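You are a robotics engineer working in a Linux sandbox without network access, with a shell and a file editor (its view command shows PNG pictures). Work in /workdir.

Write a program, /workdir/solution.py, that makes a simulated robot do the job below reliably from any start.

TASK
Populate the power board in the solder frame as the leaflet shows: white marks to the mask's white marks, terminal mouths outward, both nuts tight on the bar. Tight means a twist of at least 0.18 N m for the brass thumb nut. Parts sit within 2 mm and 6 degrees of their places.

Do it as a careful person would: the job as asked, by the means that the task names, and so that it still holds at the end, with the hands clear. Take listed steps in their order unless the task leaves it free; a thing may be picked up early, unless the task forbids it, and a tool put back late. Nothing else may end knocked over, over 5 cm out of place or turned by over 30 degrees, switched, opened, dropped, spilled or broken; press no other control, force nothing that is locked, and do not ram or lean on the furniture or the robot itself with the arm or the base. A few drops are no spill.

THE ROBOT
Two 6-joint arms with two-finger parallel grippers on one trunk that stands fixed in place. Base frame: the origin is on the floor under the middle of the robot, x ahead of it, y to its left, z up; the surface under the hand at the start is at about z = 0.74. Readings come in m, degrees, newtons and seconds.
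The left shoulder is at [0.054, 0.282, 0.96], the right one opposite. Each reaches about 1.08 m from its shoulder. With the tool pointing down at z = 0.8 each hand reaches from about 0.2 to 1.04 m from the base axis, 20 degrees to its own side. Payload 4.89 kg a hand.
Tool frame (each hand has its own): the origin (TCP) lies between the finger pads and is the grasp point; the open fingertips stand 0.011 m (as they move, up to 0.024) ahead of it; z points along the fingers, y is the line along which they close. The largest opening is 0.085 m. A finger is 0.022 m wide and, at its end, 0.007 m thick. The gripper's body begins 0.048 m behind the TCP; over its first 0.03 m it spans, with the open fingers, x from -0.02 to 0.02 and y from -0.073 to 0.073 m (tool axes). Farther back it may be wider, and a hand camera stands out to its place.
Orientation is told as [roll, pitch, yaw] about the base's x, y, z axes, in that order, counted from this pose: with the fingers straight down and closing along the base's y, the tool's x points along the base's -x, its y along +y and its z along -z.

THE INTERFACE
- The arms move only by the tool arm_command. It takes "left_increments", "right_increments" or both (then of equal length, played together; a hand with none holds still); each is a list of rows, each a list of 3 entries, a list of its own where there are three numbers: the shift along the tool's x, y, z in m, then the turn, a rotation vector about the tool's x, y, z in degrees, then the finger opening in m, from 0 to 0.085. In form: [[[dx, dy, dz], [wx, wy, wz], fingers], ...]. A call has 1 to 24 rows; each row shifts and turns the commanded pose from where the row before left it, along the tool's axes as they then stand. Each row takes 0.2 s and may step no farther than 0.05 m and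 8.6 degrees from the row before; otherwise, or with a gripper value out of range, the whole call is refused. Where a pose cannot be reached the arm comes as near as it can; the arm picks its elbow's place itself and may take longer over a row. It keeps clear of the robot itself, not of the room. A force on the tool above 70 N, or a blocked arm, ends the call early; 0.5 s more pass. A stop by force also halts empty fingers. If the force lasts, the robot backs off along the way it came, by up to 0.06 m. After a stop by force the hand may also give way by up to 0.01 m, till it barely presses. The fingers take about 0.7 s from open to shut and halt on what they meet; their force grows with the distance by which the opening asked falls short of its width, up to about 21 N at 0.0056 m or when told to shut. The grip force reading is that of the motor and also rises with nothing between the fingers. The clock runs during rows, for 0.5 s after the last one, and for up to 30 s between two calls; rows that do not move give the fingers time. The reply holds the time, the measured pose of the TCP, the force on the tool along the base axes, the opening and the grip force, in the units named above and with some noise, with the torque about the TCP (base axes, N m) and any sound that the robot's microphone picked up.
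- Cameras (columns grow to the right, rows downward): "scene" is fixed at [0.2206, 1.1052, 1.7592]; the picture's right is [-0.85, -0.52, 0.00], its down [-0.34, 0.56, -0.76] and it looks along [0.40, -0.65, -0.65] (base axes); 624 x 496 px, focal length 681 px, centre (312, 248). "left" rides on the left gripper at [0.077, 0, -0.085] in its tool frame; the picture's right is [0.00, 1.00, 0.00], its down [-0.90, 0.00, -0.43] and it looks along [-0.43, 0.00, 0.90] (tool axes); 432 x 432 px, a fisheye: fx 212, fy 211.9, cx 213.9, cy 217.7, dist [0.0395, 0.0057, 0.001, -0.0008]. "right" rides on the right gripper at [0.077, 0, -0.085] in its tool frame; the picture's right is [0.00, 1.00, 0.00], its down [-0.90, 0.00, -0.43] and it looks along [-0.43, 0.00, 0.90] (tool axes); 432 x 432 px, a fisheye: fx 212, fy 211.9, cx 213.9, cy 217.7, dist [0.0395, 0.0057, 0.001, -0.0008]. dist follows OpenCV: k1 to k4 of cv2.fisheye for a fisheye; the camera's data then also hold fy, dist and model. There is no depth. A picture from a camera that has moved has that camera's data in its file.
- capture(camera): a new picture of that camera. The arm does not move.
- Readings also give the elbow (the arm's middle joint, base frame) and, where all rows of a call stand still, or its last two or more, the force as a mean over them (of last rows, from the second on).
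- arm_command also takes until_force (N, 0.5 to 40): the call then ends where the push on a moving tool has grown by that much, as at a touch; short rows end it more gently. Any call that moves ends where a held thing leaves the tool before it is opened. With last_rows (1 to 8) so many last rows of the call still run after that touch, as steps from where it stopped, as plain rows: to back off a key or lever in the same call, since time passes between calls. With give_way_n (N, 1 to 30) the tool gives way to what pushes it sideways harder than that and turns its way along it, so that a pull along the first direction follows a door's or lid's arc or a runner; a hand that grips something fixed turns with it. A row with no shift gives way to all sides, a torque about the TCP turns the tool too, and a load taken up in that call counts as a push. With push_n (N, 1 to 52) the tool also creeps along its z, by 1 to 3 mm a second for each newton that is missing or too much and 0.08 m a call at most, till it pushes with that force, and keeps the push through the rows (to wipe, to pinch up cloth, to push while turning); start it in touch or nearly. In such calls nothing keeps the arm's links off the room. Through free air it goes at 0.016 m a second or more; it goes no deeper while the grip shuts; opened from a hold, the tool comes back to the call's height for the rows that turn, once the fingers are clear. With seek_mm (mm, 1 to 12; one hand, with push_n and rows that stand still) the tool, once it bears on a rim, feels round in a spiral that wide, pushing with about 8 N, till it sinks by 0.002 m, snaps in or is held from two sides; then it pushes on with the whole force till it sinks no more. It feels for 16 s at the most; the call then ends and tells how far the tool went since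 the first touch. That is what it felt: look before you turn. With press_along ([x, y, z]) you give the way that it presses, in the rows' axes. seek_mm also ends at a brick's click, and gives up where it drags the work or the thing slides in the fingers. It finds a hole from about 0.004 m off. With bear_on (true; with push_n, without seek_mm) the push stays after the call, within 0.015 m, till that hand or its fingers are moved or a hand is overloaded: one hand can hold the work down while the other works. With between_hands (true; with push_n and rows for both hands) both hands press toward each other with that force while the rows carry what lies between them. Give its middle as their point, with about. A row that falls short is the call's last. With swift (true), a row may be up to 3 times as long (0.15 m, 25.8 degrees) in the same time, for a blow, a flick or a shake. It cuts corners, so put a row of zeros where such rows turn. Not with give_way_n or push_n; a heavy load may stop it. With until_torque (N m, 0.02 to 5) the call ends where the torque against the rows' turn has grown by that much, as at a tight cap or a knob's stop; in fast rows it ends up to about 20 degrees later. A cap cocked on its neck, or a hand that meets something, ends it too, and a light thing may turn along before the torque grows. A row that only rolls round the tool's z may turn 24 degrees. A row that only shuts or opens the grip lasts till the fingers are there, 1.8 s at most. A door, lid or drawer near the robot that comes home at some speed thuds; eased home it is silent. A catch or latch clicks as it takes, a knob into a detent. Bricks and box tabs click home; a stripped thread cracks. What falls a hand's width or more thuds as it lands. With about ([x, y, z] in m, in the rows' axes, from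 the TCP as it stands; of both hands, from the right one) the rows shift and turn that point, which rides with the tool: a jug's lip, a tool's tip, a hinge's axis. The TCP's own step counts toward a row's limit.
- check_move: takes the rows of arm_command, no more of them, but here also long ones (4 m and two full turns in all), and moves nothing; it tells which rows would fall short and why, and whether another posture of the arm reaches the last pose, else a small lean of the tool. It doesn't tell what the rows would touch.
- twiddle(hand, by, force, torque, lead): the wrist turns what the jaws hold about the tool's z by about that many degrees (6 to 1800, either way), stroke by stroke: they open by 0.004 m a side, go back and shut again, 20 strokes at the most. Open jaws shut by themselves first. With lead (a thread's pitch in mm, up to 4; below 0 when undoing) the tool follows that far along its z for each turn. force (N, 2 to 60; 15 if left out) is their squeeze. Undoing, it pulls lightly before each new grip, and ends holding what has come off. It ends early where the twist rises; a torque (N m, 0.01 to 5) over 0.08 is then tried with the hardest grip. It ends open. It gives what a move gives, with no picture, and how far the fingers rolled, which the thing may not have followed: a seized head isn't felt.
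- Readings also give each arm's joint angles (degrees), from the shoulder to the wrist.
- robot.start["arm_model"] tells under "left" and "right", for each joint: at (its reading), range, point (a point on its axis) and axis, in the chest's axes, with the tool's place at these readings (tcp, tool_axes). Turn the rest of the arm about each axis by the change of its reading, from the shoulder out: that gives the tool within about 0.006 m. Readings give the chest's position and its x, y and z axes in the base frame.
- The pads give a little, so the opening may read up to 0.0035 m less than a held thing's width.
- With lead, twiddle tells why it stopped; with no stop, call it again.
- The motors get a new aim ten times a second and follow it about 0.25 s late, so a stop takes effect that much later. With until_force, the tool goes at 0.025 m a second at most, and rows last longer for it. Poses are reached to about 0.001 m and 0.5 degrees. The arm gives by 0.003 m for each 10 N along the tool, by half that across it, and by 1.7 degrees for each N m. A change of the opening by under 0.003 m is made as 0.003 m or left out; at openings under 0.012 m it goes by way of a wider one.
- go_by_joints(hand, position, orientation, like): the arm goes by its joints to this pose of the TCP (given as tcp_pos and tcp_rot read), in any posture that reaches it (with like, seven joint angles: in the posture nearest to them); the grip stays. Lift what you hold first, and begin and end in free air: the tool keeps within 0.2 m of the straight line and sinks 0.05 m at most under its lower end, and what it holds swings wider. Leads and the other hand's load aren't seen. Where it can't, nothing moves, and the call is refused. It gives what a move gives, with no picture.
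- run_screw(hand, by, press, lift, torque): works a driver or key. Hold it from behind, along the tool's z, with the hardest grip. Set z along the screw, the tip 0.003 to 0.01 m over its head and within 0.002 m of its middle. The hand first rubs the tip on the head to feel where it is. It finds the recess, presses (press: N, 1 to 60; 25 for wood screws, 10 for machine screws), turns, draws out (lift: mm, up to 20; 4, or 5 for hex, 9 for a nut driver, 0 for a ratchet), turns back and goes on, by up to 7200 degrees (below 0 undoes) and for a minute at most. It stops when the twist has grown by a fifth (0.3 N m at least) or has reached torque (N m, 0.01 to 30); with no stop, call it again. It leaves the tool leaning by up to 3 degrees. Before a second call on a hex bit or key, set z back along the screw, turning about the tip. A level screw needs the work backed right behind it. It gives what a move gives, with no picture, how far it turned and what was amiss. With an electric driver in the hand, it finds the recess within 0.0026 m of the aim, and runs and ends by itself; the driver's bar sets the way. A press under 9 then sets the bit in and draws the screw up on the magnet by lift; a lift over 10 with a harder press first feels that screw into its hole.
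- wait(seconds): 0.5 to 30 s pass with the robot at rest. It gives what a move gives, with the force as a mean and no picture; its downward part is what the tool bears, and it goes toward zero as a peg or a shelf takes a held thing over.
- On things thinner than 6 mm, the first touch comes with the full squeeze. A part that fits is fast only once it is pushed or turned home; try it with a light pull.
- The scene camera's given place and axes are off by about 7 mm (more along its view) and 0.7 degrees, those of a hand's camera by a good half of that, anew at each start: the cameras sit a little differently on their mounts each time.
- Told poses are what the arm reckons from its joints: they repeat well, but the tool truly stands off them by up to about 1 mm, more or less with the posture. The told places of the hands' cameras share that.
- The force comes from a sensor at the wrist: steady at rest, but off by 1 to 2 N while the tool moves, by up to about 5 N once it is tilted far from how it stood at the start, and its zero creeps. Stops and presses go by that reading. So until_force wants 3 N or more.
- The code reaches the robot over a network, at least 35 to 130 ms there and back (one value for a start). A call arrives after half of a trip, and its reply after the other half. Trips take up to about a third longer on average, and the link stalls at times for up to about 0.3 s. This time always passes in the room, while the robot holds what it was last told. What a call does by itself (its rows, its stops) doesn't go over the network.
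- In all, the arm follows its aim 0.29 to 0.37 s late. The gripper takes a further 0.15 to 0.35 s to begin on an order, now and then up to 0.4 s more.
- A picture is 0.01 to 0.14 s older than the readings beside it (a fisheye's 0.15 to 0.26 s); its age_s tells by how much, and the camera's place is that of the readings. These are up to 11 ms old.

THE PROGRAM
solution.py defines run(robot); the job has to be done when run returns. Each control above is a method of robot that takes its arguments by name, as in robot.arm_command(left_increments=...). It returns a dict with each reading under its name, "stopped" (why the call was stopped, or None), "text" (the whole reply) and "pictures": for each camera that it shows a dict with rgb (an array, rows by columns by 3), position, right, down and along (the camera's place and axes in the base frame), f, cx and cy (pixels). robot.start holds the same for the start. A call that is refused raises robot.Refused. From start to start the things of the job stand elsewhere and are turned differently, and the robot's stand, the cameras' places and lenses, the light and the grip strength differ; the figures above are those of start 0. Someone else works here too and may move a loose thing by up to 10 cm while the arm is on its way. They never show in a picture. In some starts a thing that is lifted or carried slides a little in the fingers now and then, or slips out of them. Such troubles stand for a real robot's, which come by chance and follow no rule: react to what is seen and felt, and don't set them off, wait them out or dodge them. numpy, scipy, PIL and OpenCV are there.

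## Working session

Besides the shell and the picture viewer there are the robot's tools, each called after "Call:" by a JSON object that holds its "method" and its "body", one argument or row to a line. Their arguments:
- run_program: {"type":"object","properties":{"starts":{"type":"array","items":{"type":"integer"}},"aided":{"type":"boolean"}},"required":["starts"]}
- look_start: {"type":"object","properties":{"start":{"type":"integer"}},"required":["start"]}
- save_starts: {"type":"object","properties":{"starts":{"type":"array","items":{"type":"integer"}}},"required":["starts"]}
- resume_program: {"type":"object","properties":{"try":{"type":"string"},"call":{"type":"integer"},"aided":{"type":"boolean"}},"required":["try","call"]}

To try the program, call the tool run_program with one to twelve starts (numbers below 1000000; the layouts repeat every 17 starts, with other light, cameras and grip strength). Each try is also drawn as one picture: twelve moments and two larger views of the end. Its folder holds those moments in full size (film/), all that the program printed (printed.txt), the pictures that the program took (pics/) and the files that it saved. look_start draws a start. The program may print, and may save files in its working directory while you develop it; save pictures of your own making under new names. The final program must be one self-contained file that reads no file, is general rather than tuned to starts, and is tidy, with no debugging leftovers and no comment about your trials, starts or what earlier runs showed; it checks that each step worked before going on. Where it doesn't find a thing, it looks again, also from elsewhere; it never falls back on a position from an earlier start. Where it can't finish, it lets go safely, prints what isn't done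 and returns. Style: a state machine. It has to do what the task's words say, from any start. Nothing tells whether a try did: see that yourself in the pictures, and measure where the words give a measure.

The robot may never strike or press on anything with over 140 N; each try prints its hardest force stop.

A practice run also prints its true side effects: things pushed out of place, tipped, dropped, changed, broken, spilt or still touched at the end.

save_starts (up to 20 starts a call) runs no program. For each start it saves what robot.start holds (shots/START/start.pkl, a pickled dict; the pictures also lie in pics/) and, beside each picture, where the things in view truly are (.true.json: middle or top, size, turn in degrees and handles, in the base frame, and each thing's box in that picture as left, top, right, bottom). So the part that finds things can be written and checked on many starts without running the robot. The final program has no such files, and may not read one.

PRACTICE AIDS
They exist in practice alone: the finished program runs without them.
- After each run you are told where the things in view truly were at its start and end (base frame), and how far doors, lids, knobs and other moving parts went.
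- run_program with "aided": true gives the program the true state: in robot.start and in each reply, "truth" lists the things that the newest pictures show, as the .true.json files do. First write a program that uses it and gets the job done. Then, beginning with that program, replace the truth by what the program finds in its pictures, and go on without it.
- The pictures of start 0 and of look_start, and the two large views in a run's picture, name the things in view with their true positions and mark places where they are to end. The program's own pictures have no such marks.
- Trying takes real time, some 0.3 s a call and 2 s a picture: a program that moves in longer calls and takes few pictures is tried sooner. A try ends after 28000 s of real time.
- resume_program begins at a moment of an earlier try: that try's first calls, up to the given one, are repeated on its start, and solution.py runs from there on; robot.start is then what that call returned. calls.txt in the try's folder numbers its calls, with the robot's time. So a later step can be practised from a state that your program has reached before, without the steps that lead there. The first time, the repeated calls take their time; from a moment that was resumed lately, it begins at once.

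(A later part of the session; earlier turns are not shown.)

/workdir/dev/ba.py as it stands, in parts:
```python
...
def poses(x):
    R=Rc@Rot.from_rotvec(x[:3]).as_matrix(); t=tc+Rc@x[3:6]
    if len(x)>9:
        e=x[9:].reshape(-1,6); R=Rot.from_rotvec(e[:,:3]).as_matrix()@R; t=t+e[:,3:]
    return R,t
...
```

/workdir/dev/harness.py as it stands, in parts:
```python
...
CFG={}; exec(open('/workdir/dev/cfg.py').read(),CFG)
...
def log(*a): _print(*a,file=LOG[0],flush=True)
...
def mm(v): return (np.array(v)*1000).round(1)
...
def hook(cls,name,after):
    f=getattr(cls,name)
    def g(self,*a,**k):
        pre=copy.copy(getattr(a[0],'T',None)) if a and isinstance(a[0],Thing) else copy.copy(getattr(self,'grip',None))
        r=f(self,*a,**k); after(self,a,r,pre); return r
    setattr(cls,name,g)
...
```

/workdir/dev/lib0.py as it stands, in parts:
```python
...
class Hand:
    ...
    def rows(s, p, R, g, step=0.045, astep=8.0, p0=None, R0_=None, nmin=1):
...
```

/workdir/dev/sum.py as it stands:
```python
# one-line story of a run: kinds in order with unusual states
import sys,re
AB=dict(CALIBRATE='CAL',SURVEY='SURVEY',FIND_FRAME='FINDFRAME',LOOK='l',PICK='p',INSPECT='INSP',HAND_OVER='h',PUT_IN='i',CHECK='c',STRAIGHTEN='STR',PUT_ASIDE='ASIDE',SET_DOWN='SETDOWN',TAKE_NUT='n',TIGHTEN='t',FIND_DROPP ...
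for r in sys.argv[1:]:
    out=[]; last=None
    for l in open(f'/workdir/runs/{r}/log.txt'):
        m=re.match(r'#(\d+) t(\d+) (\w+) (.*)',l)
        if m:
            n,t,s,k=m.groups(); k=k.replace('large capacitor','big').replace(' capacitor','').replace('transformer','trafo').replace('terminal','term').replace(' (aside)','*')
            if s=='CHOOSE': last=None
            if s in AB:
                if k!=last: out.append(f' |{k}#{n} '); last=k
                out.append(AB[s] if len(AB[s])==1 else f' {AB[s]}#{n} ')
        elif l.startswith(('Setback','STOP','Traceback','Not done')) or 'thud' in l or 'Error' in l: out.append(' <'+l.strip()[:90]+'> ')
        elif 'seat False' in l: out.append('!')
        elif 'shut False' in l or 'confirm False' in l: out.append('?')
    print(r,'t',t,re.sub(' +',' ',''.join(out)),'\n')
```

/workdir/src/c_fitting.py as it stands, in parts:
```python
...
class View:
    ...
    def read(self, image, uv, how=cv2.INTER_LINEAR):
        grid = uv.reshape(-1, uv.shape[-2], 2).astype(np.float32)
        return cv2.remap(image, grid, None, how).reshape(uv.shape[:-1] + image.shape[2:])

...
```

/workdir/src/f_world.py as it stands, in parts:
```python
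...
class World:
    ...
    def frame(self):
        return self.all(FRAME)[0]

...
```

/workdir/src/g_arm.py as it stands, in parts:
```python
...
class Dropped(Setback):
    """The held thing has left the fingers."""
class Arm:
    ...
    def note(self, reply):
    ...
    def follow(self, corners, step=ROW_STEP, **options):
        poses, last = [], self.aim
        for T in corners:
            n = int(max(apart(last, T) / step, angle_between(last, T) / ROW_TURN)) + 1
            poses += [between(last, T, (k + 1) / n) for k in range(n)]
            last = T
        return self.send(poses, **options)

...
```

```bash
cd /workdir; cat >> dev/harness.py <<'E'

# practice only: let go of the held thing in mid-carry, to exercise the recovery
_send=Arm.send; DROPPED=set(); JOB=[None]
_jr=Job.run
def _run(j): JOB[0]=j; _jr(j)
Job.run=_run
def _drop_send(a,poses,still=0,**o):
    j=JOB[0]; p=CFG.get('DROP',{}).get(a.held.kind.name,CFG.get('DROP',{}).get('parts',0) if a.held.kind in PARTS else 0) if a.held else 0
    if p and j and not o and len(poses)>6 and not a.partner.held and len(j.todo) not in DROPPED and j.state in('put_in','put_aside','hand_over','inspect'):
        rng=np.random.default_rng([a.robot.n,int(abs(a.world.frame.at[1])*1e2),CFG.get('SEED',0)])
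        if rng.random()<p:
            DROPPED.add(len(j.todo)); k=int(rng.integers(0,min(len(poses),22)-2)); rows=[]; last=a.aim
            for i,T in enumerate(poses[:k+3]):
                s=inv(last)@T; last=T
                rows.append([s[:3,3].tolist(),np.degrees(cv2.Rodrigues(s[:3,:3])[0].ravel()).tolist(),0.0 if i<k else a.width+.012])
            a.robot.arm_command(**{a.side+'_increments':rows})
            a.note(a.robot.arm_command(**{a.side+'_increments':[[[0.]*3,[0.]*3,0.0]]*3})); a.aim=a.T
            log('    INJECTED drop at',mm(a.held.at).round(),'gap',mm(a.gap))
            if a.gap<a.width-5*MM: raise Dropped('the %s slipped out'%a.held.kind.name)
            return a.follow([poses[-1]],still=still)
    return _send(a,poses,still,**o)
Arm.send=_drop_send
def h_dropped(j,a,r,pre):
    tr=j.arms['left'].robot.truth
    for t in tr or []:
        if j.thing.kind.name.split()[0] in t['name']: log('    TRUE now',t['name'],mm(t['centre']),t['yaw'],t['tilt'])
hook(Job,'find_dropped',h_dropped)
E
cat > dev/cfg.py <<'E'
CROPS=True
SKIP=8
DROP={'parts':0.3}
STOP=lambda j,name,rob: j.setbacks>20 or rob.clock>3400
E
python3 -c "
exec(open('/workdir/dev/harness.py').read())"
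```

```text
(no output)
```

Call:
{"method": "run_program", "body": {
  "starts": [18,19,22,23,25,27],
  "aided": true
}}

```text
start 18: the program ran to its end; ended at 2557 s after 1154 calls; force stops 0; side effects: none; picture: runs/035_start18/film.png
truly, at the start (base frame, m): solder frame middle [0.842, 0.17, 0.769], turned -85.0 degrees; blue transformer middle [0.644, 0.328, 0.756], turned 141.0 degrees; large black capacitor middle [0.606, 0.514, 0.753], turned 71.0 degrees; large black capacitor middle [0.662, 0.135, 0.753], turned 113.0 degrees; upright copper choke middle [0.619, -0.242, 0.757], turned 131.0 degrees; red film capacitor middle [0.613, -0.175, 0.746], turned -70.0 degrees; red film capacitor middle [0.66, 0.193, 0.746], turned 126.0 degrees; purple capacitor middle [0.805, -0.299, 0.749], turned 89.0 degrees; purple capacitor middle [0.801, 0.621, 0.749], turned -51.0 degrees; black relay middle [0.7, 0.347, 0.747], turned -42.0 degrees; black relay middle [0.648, 0.067, 0.753], turned -165.0 degrees; grey terminal block middle [0.631, 0.414, 0.747], turned 72.0 degrees; grey terminal block middle [0.69, -0.007, 0.747], turned 86.0 degrees; bare power board middle [0.939, 0.482, 0.757], turned -98.0 degrees; brown placement mask middle [0.905, -0.154, 0.757], turned -90.0 degrees; blue hold-down bar middle [0.714, 0.143, 0.747], turned -91.0 degrees
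truly, at the end (base frame, m): solder frame middle [0.842, 0.17, 0.769], turned -85.0 degrees; blue transformer middle [0.835, 0.24, 0.762], turned -85.0 degrees; large black capacitor middle [0.877, 0.254, 0.766], turned 6.0 degrees; large black capacitor middle [0.881, 0.217, 0.766], turned 5.0 degrees; upright copper choke middle [0.888, 0.131, 0.763], turned 95.0 degrees; red film capacitor middle [0.645, -0.084, 0.746], turned -139.0 degrees; red film capacitor middle [0.891, 0.094, 0.759], turned -85.0 degrees; purple capacitor middle [0.845, 0.132, 0.762], turned 94.0 degrees; purple capacitor middle [0.848, 0.094, 0.762], turned 6.0 degrees; black relay middle [0.8, 0.14, 0.759], turned -85.0 degrees; black relay middle [0.796, 0.192, 0.759], turned -85.0 degrees; grey terminal block middle [0.804, 0.092, 0.759], turned -85.0 degrees; grey terminal block middle [0.791, 0.241, 0.759], turned -85.0 degrees; bare power board middle [0.842, 0.17, 0.765], turned -85.0 degrees; brown placement mask middle [0.842, 0.17, 0.77], turned -85.0 degrees; blue hold-down bar middle [0.798, 0.167, 0.78], turned -85.0 degrees
left [] setbacks 8 {'inspect': 2, 'find_dropped': 8, 'look_again': 7, 'hand_over': 14, 'straighten': 2, 'set_down': 1, 'put_aside': 1, 'survey': 1} real 3634 cpu 584

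start 19: the program ran to its end; ended at 1836 s after 807 calls; force stops 0; side effects: pb small capacitor on the floor; picture: runs/035_start19/film.png
truly, at the start (base frame, m): solder frame middle [0.87, 0.119, 0.769], turned -100.0 degrees; blue transformer middle [0.648, 0.249, 0.756], turned 162.0 degrees; large black capacitor middle [0.614, 0.321, 0.753], turned 115.0 degrees; large black capacitor middle [0.609, -0.155, 0.753], turned 120.0 degrees; upright copper choke middle [0.64, 0.07, 0.757], turned 54.0 degrees; red film capacitor middle [0.746, -0.053, 0.746], turned 78.0 degrees; red film capacitor middle [0.705, 0.053, 0.746], turned 106.0 degrees; purple capacitor middle [0.763, -0.302, 0.749], turned -119.0 degrees; purple capacitor middle [0.724, 0.259, 0.749], turned -63.0 degrees; black relay middle [0.78, 0.506, 0.753], turned 90.0 degrees; black relay middle [0.702, -0.383, 0.753], turned 170.0 degrees; grey terminal block middle [0.68, 0.518, 0.747], turned -23.0 degrees; grey terminal block middle [0.802, -0.209, 0.747], turned -80.0 degrees; bare power board middle [0.9, 0.469, 0.757], turned 93.0 degrees; brown placement mask middle [0.975, -0.286, 0.757], turned 117.0 degrees; blue hold-down bar middle [0.739, 0.117, 0.747], turned -91.0 degrees
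truly, at the end (base frame, m): solder frame middle [0.87, 0.119, 0.769], turned -100.0 degrees; blue transformer middle [0.882, 0.188, 0.762], turned -100.0 degrees; large black capacitor middle [0.92, 0.154, 0.766], turned -9.0 degrees; large black capacitor middle [0.927, 0.19, 0.766], turned -9.0 degrees; upright copper choke middle [0.904, 0.069, 0.763], turned 80.0 degrees; red film capacitor middle [0.898, 0.032, 0.759], turned 80.0 degrees; red film capacitor middle [0.875, 0.149, 0.759], turned 170.0 degrees; purple capacitor middle [0.864, 0.082, 0.762], turned 79.0 degrees; purple capacitor middle [0.044, -0.454, 0.009], turned -40.0 degrees; black relay middle [0.78, 0.506, 0.753], turned 90.0 degrees; black relay middle [0.702, -0.383, 0.753], turned 170.0 degrees; grey terminal block middle [0.68, 0.518, 0.747], turned -23.0 degrees; grey terminal block middle [0.802, -0.209, 0.747], turned -80.0 degrees; bare power board middle [0.87, 0.119, 0.765], turned -100.0 degrees; brown placement mask middle [0.87, 0.119, 0.77], turned -100.0 degrees; blue hold-down bar middle [0.739, 0.117, 0.747], turned -91.0 degrees
left ['purple capacitor', 'terminal', 'terminal', 'relay', 'relay', 'bar', 'nut', 'nut'] setbacks 5 {'find_dropped': 5, 'hand_over': 8, 'look_again': 5, 'straighten': 3, 'put_aside': 3, 'survey': 8} real 2436 cpu 705

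start 22: the program ran to its end; ended at 1358 s after 584 calls; force stops 0; side effects: pb film capacitor on the floor; picture: runs/035_start22/film.png
truly, at the start (base frame, m): solder frame middle [0.9, 0.058, 0.769], turned -97.0 degrees; blue transformer middle [0.829, 0.531, 0.756], turned 4.0 degrees; large black capacitor middle [0.731, 0.075, 0.753], turned -96.0 degrees; large black capacitor middle [0.684, -0.078, 0.753], turned -115.0 degrees; upright copper choke middle [1.034, -0.009, 0.757], turned 136.0 degrees; red film capacitor middle [0.736, -0.42, 0.746], turned -145.0 degrees; red film capacitor middle [0.678, 0.264, 0.746], turned 128.0 degrees; purple capacitor middle [0.673, -0.109, 0.749], turned 103.0 degrees; purple capacitor middle [0.66, 0.371, 0.749], turned 140.0 degrees; black relay middle [0.796, 0.471, 0.753], turned -25.0 degrees; black relay middle [0.678, -0.281, 0.753], turned 107.0 degrees; grey terminal block middle [0.711, 0.456, 0.752], turned -83.0 degrees; grey terminal block middle [0.804, -0.369, 0.747], turned 129.0 degrees; bare power board middle [0.93, 0.389, 0.757], turned -89.0 degrees; brown placement mask middle [0.944, -0.259, 0.757], turned -88.0 degrees; blue hold-down bar middle [0.769, 0.099, 0.747], turned -88.0 degrees
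truly, at the end (base frame, m): solder frame middle [0.9, 0.058, 0.769], turned -97.0 degrees; blue transformer middle [0.829, 0.531, 0.756], turned 4.0 degrees; large black capacitor middle [0.953, 0.132, 0.766], turned -7.0 degrees; large black capacitor middle [0.949, 0.096, 0.766], turned -9.0 degrees; upright copper choke middle [0.938, 0.01, 0.763], turned 83.0 degrees; red film capacitor middle [0.933, -0.027, 0.759], turned -97.0 degrees; purple capacitor middle [0.673, -0.109, 0.749], turned 103.0 degrees; purple capacitor middle [0.66, 0.371, 0.749], turned 140.0 degrees; black relay middle [0.796, 0.471, 0.753], turned -25.0 degrees; black relay middle [0.678, -0.281, 0.753], turned 107.0 degrees; grey terminal block middle [0.711, 0.456, 0.752], turned -83.0 degrees; grey terminal block middle [0.804, -0.369, 0.747], turned 129.0 degrees; bare power board middle [0.901, 0.058, 0.765], turned -97.0 degrees; brown placement mask middle [0.9, 0.058, 0.77], turned -97.0 degrees; blue hold-down bar middle [0.769, 0.099, 0.747], turned -88.0 degrees; brass thumb nut middle [0.721, -0.018, 0.748], turned -57.0 degrees
left ['film capacitor', 'transformer', 'purple capacitor', 'purple capacitor', 'terminal', 'terminal', 'relay', 'relay', 'bar', 'nut', 'nut'] setbacks 2 {'put_aside': 1, 'look_again': 3, 'find_dropped': 2, 'hand_over': 4, 'inspect': 1, 'survey': 8} real 1953 cpu 622

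start 23: the program ran to its end; ended at 3162 s after 1386 calls; force stops 0; side effects: none; picture: runs/035_start23/film.png
truly, at the start (base frame, m): solder frame middle [0.86, 0.178, 0.769], turned 105.0 degrees; blue transformer middle [0.755, 0.589, 0.756], turned -126.0 degrees; large black capacitor middle [0.639, 0.607, 0.753], turned -52.0 degrees; large black capacitor middle [0.609, -0.006, 0.753], turned -167.0 degrees; upright copper choke middle [0.778, -0.011, 0.757], turned 23.0 degrees; red film capacitor middle [0.621, 0.098, 0.746], turned 74.0 degrees; red film capacitor middle [0.798, 0.467, 0.746], turned -89.0 degrees; purple capacitor middle [0.636, 0.043, 0.749], turned 113.0 degrees; purple capacitor middle [0.825, 0.409, 0.749], turned -35.0 degrees; black relay middle [0.629, 0.528, 0.753], turned 36.0 degrees; black relay middle [0.765, -0.277, 0.747], turned -152.0 degrees; grey terminal block middle [0.628, 0.39, 0.747], turned 157.0 degrees; grey terminal block middle [0.804, -0.169, 0.747], turned -89.0 degrees; bare power board middle [0.992, 0.493, 0.757], turned -172.0 degrees; brown placement mask middle [0.914, -0.13, 0.757], turned -87.0 degrees; blue hold-down bar middle [0.71, 0.15, 0.747], turned -90.0 degrees
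truly, at the end (base frame, m): solder frame middle [0.86, 0.178, 0.769], turned 104.0 degrees; blue transformer middle [0.877, 0.11, 0.762], turned 104.0 degrees; large black capacitor middle [0.837, 0.09, 0.766], turned -167.0 degrees; large black capacitor middle [0.829, 0.126, 0.766], turned -167.0 degrees; upright copper choke middle [0.809, 0.21, 0.763], turned -76.0 degrees; red film capacitor middle [0.867, 0.149, 0.759], turned 14.0 degrees; red film capacitor middle [0.8, 0.246, 0.759], turned 103.0 degrees; purple capacitor middle [0.852, 0.215, 0.762], turned -76.0 degrees; purple capacitor middle [0.843, 0.252, 0.762], turned -167.0 degrees; black relay middle [0.909, 0.163, 0.759], turned 104.0 degrees; black relay middle [0.897, 0.214, 0.759], turned 103.0 degrees; grey terminal block middle [0.886, 0.261, 0.759], turned 104.0 degrees; grey terminal block middle [0.921, 0.115, 0.759], turned 104.0 degrees; bare power board middle [0.86, 0.178, 0.765], turned 104.0 degrees; brown placement mask middle [0.86, 0.178, 0.77], turned 104.0 degrees; blue hold-down bar middle [0.904, 0.189, 0.78], turned -76.0 degrees
left [] setbacks 5 {'put_aside': 4, 'look_again': 9, 'inspect': 2, 'hand_over': 12, 'straighten': 5, 'survey': 1, 'find_dropped': 5} real 4800 cpu 596

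start 25: the program ran to its end; ended at 3409 s after 1448 calls; force stops 0; side effects: none; picture: runs/035_start25/film.png
truly, at the start (base frame, m): solder frame middle [0.845, 0.05, 0.769], turned -90.0 degrees; blue transformer middle [0.725, 0.519, 0.756], turned 13.0 degrees; large black capacitor middle [0.755, 0.481, 0.753], turned -75.0 degrees; large black capacitor middle [0.629, -0.091, 0.753], turned -166.0 degrees; upright copper choke middle [0.622, -0.171, 0.757], turned -2.0 degrees; red film capacitor middle [0.633, 0.166, 0.746], turned -178.0 degrees; red film capacitor middle [0.606, 0.46, 0.746], turned -77.0 degrees; purple capacitor middle [0.637, -0.316, 0.749], turned 169.0 degrees; purple capacitor middle [0.621, 0.019, 0.749], turned -86.0 degrees; black relay middle [0.917, 0.25, 0.753], turned 133.0 degrees; black relay middle [0.631, -0.047, 0.753], turned -25.0 degrees; grey terminal block middle [0.863, 0.276, 0.747], turned 133.0 degrees; grey terminal block middle [0.69, -0.395, 0.747], turned 166.0 degrees; bare power board middle [0.921, 0.424, 0.757], turned 76.0 degrees; brown placement mask middle [0.944, -0.327, 0.757], turned 128.0 degrees; blue hold-down bar middle [0.704, 0.052, 0.747], turned -99.0 degrees
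truly, at the end (base frame, m): solder frame middle [0.845, 0.049, 0.769], turned -90.0 degrees; blue transformer middle [0.844, 0.119, 0.762], turned -90.0 degrees; large black capacitor middle [0.755, 0.481, 0.753], turned -75.0 degrees; large black capacitor middle [0.629, -0.091, 0.753], turned -166.0 degrees; upright copper choke middle [0.789, -0.036, 0.766], turned -93.0 degrees; red film capacitor middle [0.887, -0.031, 0.759], turned -90.0 degrees; red film capacitor middle [0.844, 0.079, 0.759], turned 0.0 degrees; purple capacitor middle [0.844, -0.027, 0.762], turned 1.0 degrees; purple capacitor middle [0.844, 0.011, 0.762], turned 87.0 degrees; black relay middle [0.801, 0.075, 0.759], turned -90.0 degrees; black relay middle [0.8, 0.023, 0.759], turned -90.0 degrees; grey terminal block middle [0.764, -0.126, 0.747], turned -59.0 degrees; grey terminal block middle [0.801, 0.124, 0.759], turned -90.0 degrees; bare power board middle [0.844, 0.049, 0.765], turned -90.0 degrees; brown placement mask middle [0.845, 0.049, 0.771], turned -90.0 degrees; blue hold-down bar middle [0.801, 0.05, 0.78], turned -90.0 degrees
left ['nut'] setbacks 6 {'find_dropped': 6, 'look_again': 11, 'hand_over': 8, 'survey': 1, 'set_down': 1, 'put_aside': 6, 'inspect': 1, 'straighten': 3} real 4484 cpu 1027

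start 27: the program ran to its end; ended at 3405 s after 1278 calls; force stops 0; side effects: pb terminal on the floor; picture: runs/035_start27/film.png
truly, at the start (base frame, m): solder frame middle [0.894, 0.09, 0.769], turned -90.0 degrees; blue transformer middle [0.696, 0.421, 0.758], turned 10.0 degrees; large black capacitor middle [0.693, 0.509, 0.753], turned 146.0 degrees; large black capacitor middle [0.837, -0.315, 0.755], turned -95.0 degrees; upright copper choke middle [0.673, -0.167, 0.757], turned -72.0 degrees; red film capacitor middle [0.729, 0.082, 0.746], turned -127.0 degrees; red film capacitor middle [0.674, 0.295, 0.746], turned 17.0 degrees; purple capacitor middle [1.017, 0.016, 0.749], turned 170.0 degrees; purple capacitor middle [0.728, 0.194, 0.749], turned -19.0 degrees; black relay middle [0.904, 0.396, 0.753], turned 140.0 degrees; black relay middle [0.749, -0.321, 0.753], turned 21.0 degrees; grey terminal block middle [0.763, 0.498, 0.747], turned -33.0 degrees; grey terminal block middle [0.673, -0.275, 0.747], turned 172.0 degrees; bare power board middle [1.091, 0.489, 0.757], turned 143.0 degrees; brown placement mask middle [0.932, -0.249, 0.757], turned -99.0 degrees; blue hold-down bar middle [0.782, 0.063, 0.747], turned -92.0 degrees
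truly, at the end (base frame, m): solder frame middle [0.892, 0.09, 0.769], turned -91.0 degrees; blue transformer middle [0.893, 0.16, 0.762], turned -91.0 degrees; large black capacitor middle [0.937, 0.17, 0.766], turned 0.0 degrees; large black capacitor middle [0.936, 0.133, 0.766], turned -2.0 degrees; upright copper choke middle [0.935, 0.047, 0.763], turned 89.0 degrees; red film capacitor middle [0.935, 0.01, 0.759], turned 89.0 degrees; red film capacitor middle [0.893, 0.12, 0.759], turned 179.0 degrees; purple capacitor middle [0.892, 0.052, 0.762], turned 89.0 degrees; purple capacitor middle [0.892, 0.014, 0.762], turned 1.0 degrees; black relay middle [0.849, 0.064, 0.759], turned -90.0 degrees; black relay middle [0.849, 0.117, 0.759], turned -91.0 degrees; grey terminal block middle [0.519, -0.387, 0.012], turned 85.0 degrees; grey terminal block middle [0.85, 0.166, 0.759], turned -90.0 degrees; bare power board middle [0.893, 0.09, 0.765], turned -91.0 degrees; brown placement mask middle [0.893, 0.09, 0.77], turned -91.0 degrees; blue hold-down bar middle [0.851, 0.09, 0.791], turned -91.0 degrees
left ['nut', 'nut'] setbacks 8 {'put_aside': 10, 'look_again': 16, 'set_down': 2, 'find_dropped': 8, 'hand_over': 11, 'straighten': 3, 'inspect': 1, 'survey': 4} real 4717 cpu 1639
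```

```bash
cd /workdir; python3 dev/sum.py 035_start{18,19,22,23,25,27} | sed -E 's/\|//g' | cut -c1-1900
```

```text
035_start18 t 2554  board#0 CAL#0 board#52 lpic mask#72 l mask#80 lpi INSP#95 ic choke#104 lpi <Setback in state put_in: the choke slipped out> DROPPED#122 lphic big#172 lphic STR#221 c big#233 lp SETDOWN#252 ASIDE#252 lphic STR#303 c film#315 lphic film#353 lph <Setback in state hand_over: the film capacitor slipped out> DROPPED#371 l film#386 l film#394 l film#402 l film#410 l film#418 l film#426 l <STOP SKIPPED film capacitor> trafo#434 lpic purple#458 lph <Setback in state hand_over: the purple capacitor slipped out> DROPPED#477 SURVEY#485 purple#518 lphic purple#571 lph <Setback in state hand_over: the purple capacitor slipped out> DROPPED#588 lphic term#637 lphi <Setback in state put_in: the terminal slipped out> DROPPED#669 lphic term#719 lphi <Setback in state put_in: the terminal slipped out> DROPPED#750 lphic relay#800 lpic relay#823 lp INSP#848 <Setback in state inspect: the relay slipped out> DROPPED#851 lphic bar#903 lpi <Setback in state put_in: the bar slipped out> DROPPED#922 bar#929 l bar#935 lpic nut#956 lpintttc nut#1054 lpintttc nut#1153 FINISH#1153  

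035_start19 t 1802  board#0 CAL#0 board#51 lpic mask#73 lp <Setback in state lift: the mask slipped out> DROPPED#86 mask#93 lpic choke#113 lpic big#142 lph <Setback in state hand_over: the large capacitor slipped out> DROPPED#161 lphic STR#219 c big#231 lphic STR#276 c film#288 lp ASIDE#303 lphic film#354 lph <Setback in state hand_over: the film capacitor slipped out> DROPPED#372 lp ASIDE#396 lphic trafo#447 lpic purple#470 lph <Setback in state hand_over: the purple capacitor slipped out> DROPPED#488 lphic STR#545 c purple#557 lp ASIDE#572 <#573 left {} F[-0.2, 0.1, 0.4] ['heard: thud']> <#574 left {} F[-0.7, 0.0, 0.1] ['heard: thud, thud']> <Setback in state put_aside: the purple capacitor slipped out> DROPPED#574 SURVEY#581 purple#613 SURVEY#613 purple#645 SURVEY#645 purple#677 SURVEY#677 purple#710 SURVEY#710 purple#742 SURVEY#742 purple#774 SURVEY#774 purple#806 SURVEY#806 FINISH#806 <Not done: step 6, the purple capacitor.> <Not done: step 7, the terminal.> <Not done: step 7, the terminal.> <Not done: step 7, the relay.> <Not done: step 7, the relay.> <Not done: step 8, the bar.> <Not done: step 9, the nut.> <Not done: step 9, the nut.>  

035_start22 t 1324  board#0 CAL#0 board#51 lpic mask#71 lpic choke#93 lp ASIDE#109 lpic big#145 lpi <Setback in state put_in: the large capacitor slipped out> DROPPED#163 lphi INSP#202 ic big#222 lphic film#264 lp?l film#283 lph <#301 left {} F[-0.5, -0.4, 0.3] ['heard: thud']> <Setback in state hand_over: the film capacitor slipped out> DROPPED#302 SURVEY#311 film#344 lphic film#389 SURVEY#389 film#422 SURVEY#422 film#454 SURVEY#454 film#486 SURVEY#486 film#519 SURVEY#519 film#551 SURVEY#551 film#583 SURVEY#583 FINISH#583 <Not done: step 5, the film capacitor.> <Not done: step 5, the transformer.> <Not done: step 6, the purple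 capacitor.> <Not done: step 6, the purple capacitor.> <Not done: step 7, the terminal.> <Not done: step 7, the terminal.> <Not done: step 7, the relay.> <Not done: step 7, the relay.> <Not done: step 8, the bar.> <Not done: step 9, the nut.> <Not done: step 9, the nut.>  

035_start23 t 3158  board#0 CAL#0 board#52 lpic mask#74 lp ASIDE#88 lpi INSP#111 ic choke#119 lpic big#150 lphic STR#200 c relay#212 l relay#220 l big#228 lphicl relay#294 l relay#303 SURVEY#303 big#336 lpic STR#366 c STR#380 c STR#394 c film#408 l big*#416 l film#424 lp ASIDE#439 lphic film#491 lphic trafo#536 lp <Setback in state lift: the transformer slipped out> DROPPED#551 lpic purple#581 lph <Setback in state hand_over: the purple capacitor slipped out> DROPPED#604 lphic purple#663 lphic STR#713 c term#727 lp INSP#751 ASIDE#759 <#760 right {} F[-0.1, 0.4, -1.2] ['heard: thud']> <Setback in state put_aside: the terminal slipped out> DROPPED#761 lphic term#812 lphic relay#856 l big*#865 l relay#874 lpi <Setback in state put_in: the relay slipped out> DROPPED#891 lp ASIDE#913 lphic relay#963 lphi <Setback in state put_in: the relay slipped out> DROPPED#995 lphic bar#1040 lpic nut#1067 lpinttttttttc nut#1299 lpinttc nut#1385 FINISH#1385  

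035_start25 t 3319  board#0 CAL#0 board#51 lpic mask#74 lpic choke#95 lpi <Setback in state put_in: the choke slipped out> DROPPED#113 l choke#128 l choke*#136 l choke#144 l choke*#152 l choke#160 l choke*#168 l choke#176 l choke*#184 l choke#192 l choke*#200 l choke#208 l choke*#216 l <STOP SKIPPED choke> big#224 l choke*#232 l big#240 l choke*#248 l big#256 l choke*#264 l big#272 l choke*#280 l big#288 l choke*#296 l big#304 l choke*#312 l big#320 l choke*#328 l big#336 l choke*#344 l <STOP SKIPPED large capacitor> big#352 l choke*#360 l big#368 l choke*#376 l big#384 l choke*#392 l big#400 l choke*#408 l big#416 l choke*#424 l big#432 l choke*#440 l big#448 l choke*#456 l big#464 l choke*#472 l <STOP SKIPPED large capacitor> film#480 lphic film#524 SURVEY#524 film#557 lph SETDOWN#587 ASIDE#587 lphic trafo#631 lpi <Setback in state put_in: the transformer slipped out> DROPPED#648 lp INSP#679 ic purple#694 lphic STR#745 c STR#757 c purple#769 lp ASIDE#786 lphic STR#839 c term#851 lph <Setback in state hand_over: the terminal slipped out> DROPPED#868 lphic term#916 l choke*#924 l term#932 lph <Setback in state hand_over: the terminal slipped out> DROPPED#950 l choke*#974 l term#982 l choke*#990 l term#998 l choke*#1015 l term#1023 l choke*#1040 l term#1048 l choke*#1060 l term#1068 l choke*#1084 l <STOP SKIPPED terminal> relay#1092 lpic relay#1116 lpic bar#1141 lpic nut#1161 lpinttttc nut#1277 lpi <Setback in state put_in: the nut slipped out> DROPPED#1294 lp ASIDE#1317 lp ASIDE#1339 lp ASIDE#1361 lp ASIDE#1383 <Setback in state put_aside: the nut slipped out> DROPPED#1385 lpin <STOP stop rule>  

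035_start27 t 3395  board#0 CAL#0 board#51 lp ASIDE#65 lpic mask#91 l big*#98 lp ASIDE#119 mask#125 lpic choke#147 lp SETDOWN#164 ASIDE#164 lpi <Setback in state put_in: the choke slipped out> DROPPED#188 lpic big#225 lphic big#267 lp SETDOWN#287 ASIDE#287 <Setback in state put_aside: the large capacitor slipped out> DROPPED#289 lphic STR#338 c film#350 lphic film#395 lphic trafo#434 lp INSP#458 ic purple#473 lp ASIDE#493 lphi <Setback in state put_in: the purple capacitor slipped out> DROPPED#538 lphic STR#589 c purple#604 lp ASIDE#628 lphi <Setback in state put_in: the purple capacitor slipped out> DROPPED#670 lphic STR#732 c term#744 l choke*#762 l term#771 lph <Setback in state hand_over: the terminal slipped out> DROPPED#798 lphic term#849 lphi <#880 right {} F[-2.2, 1.4, -1.4] ['heard: thud']> <Setback in state put_in: the terminal slipped out> DROPPED#880 l term#895 l term#903 SURVEY#903 term#936 l term#945 SURVEY#945 term#979 SURVEY#979 term#1011 l term#1019 SURVEY#1019 <STOP SKIPPED terminal> relay#1051 lpic relay#1077 l term*#1086 l relay#1094 lpi <Setback in state put_in: the relay slipped out> DROPPED#1111 lpic bar#1143 lpic nut#1163 lpi <Setback in state put_in: the nut slipped out> DROPPED#1180 lp ASIDE#1207 lp ASIDE#1229 lp ASIDE#1251 lp ASIDE#1272 <STOP stop rule>  
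```

```bash
cd /workdir; for s in 18 19 22 23 25 27; do echo == $s; grep -A14 INJECTED runs/035_start$s/log.txt | grep -E "INJECTED|Setback|TRUE now|FIND_DROPPED|^--" | sed -E 's/ +/ /g; s/large black capacitor/big/; s/ capacitor//; s/Setback in state//; s/the .* slipped out//; s/TRUE now//; s/INJECTED drop at//; s/gap [0-9.]+//; s/ t[0-9]+ FIND_DROPPED//; s/\. /,/g; s/(grey|block|blue|upright copper|red|black|brass thumb) //g' | tr '\n' ' ' | sed 's/--/\n/g'; echo; done
```

```text
== 18
  [864,100,831.]   put_in:  #122 choke 
   [647,-58,829.]   hand_over:  #371 film   film [645,-84,746.] -139.0 90   film [892,95,759.] -85.0 0 
   [ 774,-233,822.]   hand_over:  #477 purple   purple [961,-39,749.] 76.0 90   purple [801,621,749.] -51.0 90 
   [758,426,828.]   hand_over:  #588 purple   purple [846,132,762.] 94.0 0   purple [844,513,749.] -102.0 90 
   [716,86,828.]   put_in:  #669 terminal   terminal [631,414,747.] 72.0 90   terminal [672,42,747.] 79.0 90 
   [686,10,832.]   put_in:  #750 terminal   terminal [672,54,747.] -7.0 90   terminal [791,241,759.] -85.0 0 
   [690,244,825.]   inspect:  #851 relay   relay [651,282,747.] 105.0 90   relay [796,192,759.] -85.0 0 
== 19
  [652,92,834.]   hand_over:  #161 large   big [692,31,752.] 16.0 90   big [ 609,-155,753.] 120.0 90 
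   [688,24,830.]   hand_over:  #372 film   film [898,32,759.] 80.0 0   film [708,-1,746.] 175.0 90 
   [ 716,-149,828.]   hand_over:  #488 purple   purple [ 882,-315,749.] -143.0 90   purple [724,259,749.] -63.0 90 
   [662,228,823.]   put_aside:  #574 purple   purple [864,82,762.] 79.0 0   purple [ 44,-454,9.] -40.0 90 
== 22
  [726,-47,828.]   put_in:  #163 large   big [731,75,753.] -96.0 90   big [724,-52,753.] -102.0 90 
   [ 682,-264,823.]   hand_over:  #302 film   film [ 961,-208,6.] 130.0 90   film [678,264,746.] 128.0 90 
== 23
  [668,8,836.]   hand_over:  #604 purple   purple [849,-72,749.] 149.0 90   purple [825,409,749.] -35.0 90 
   [712,-6,827.]   put_aside:  #761 terminal   terminal [628,390,747.] 157.0 90   terminal [665,-10,747.] 124.0 90 
   [840,255,828.]   put_in:  #891 relay   relay [795,347,747.] 60.0 90   relay [ 765,-277,747.] -152.0 90 
   [757,80,830.]   put_in:  #995 relay   relay [909,163,759.] 104.0 0   relay [764,53,747.] -95.0 90 
== 25
  [846,-21,831.]   put_in:  #113 choke 
   [785,319,830.]   put_in:  #648 transformer   transformer [771,364,767.] -25.0 3 
   [ 679,-156,828.]   hand_over:  #868 terminal   terminal [863,276,747.] 133.0 90   terminal [ 616,-175,752.] 57.0 90 
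   [683,14,833.]   hand_over:  #950 terminal   terminal [ 764,-126,747.] -59.0 90   terminal [802,124,759.] -89.0 0 
   [679,60,818.]   put_aside:  #1385 nut 
== 27
  [808,48,832.]   put_in:  #188 choke   choke [748,48,757.] 50.0 0 
   [707,127,825.]   put_aside:  #289 large   big [705,174,753.] 79.0 90   big [937,133,766.] -2.0 0 
   [848,36,830.]   put_in:  #538 purple 
   [804,7,831.]   put_in:  #670 purple 
   [720,0,832.]   hand_over:  #798 terminal   terminal [763,498,747.] -33.0 90   terminal [712,9,747.] 40.0 90 
   [752,8,828.]   put_in:  #880 terminal 
   [883,266,828.]   put_in:  #1111 relay   relay [889,307,753.] 179.0 0   relay [849,117,759.] -91.0 0 
   [834,186,824.]   put_in:  #1180 nut 
```

```bash
cd /workdir; ls; wc -l src/*.py; cat dev/cfg.py; ls runs | tail -20
```

```text
dev
pics
runs
shots
solution.py
src
start0
v
    85 src/a_geometry.py
    78 src/b_robot_model.py
   251 src/c_fitting.py
   265 src/d_kinds.py
   227 src/e_finding.py
   341 src/f_world.py
   234 src/g_arm.py
   390 src/h_grips.py
   614 src/i_job.py
  2485 total
CROPS=True
SKIP=8
DROP={'parts':0.3}
STOP=lambda j,name,rob: j.setbacks>20 or rob.clock>3400
026_start7
027_start7
028_start7
029_start7
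030_start7
031_start11
032_start4
033_start16
034_start12
034_start13
034_start14
034_start15
034_start16
034_start9
035_start18
035_start19
035_start22
035_start23
035_start25
035_start27
```

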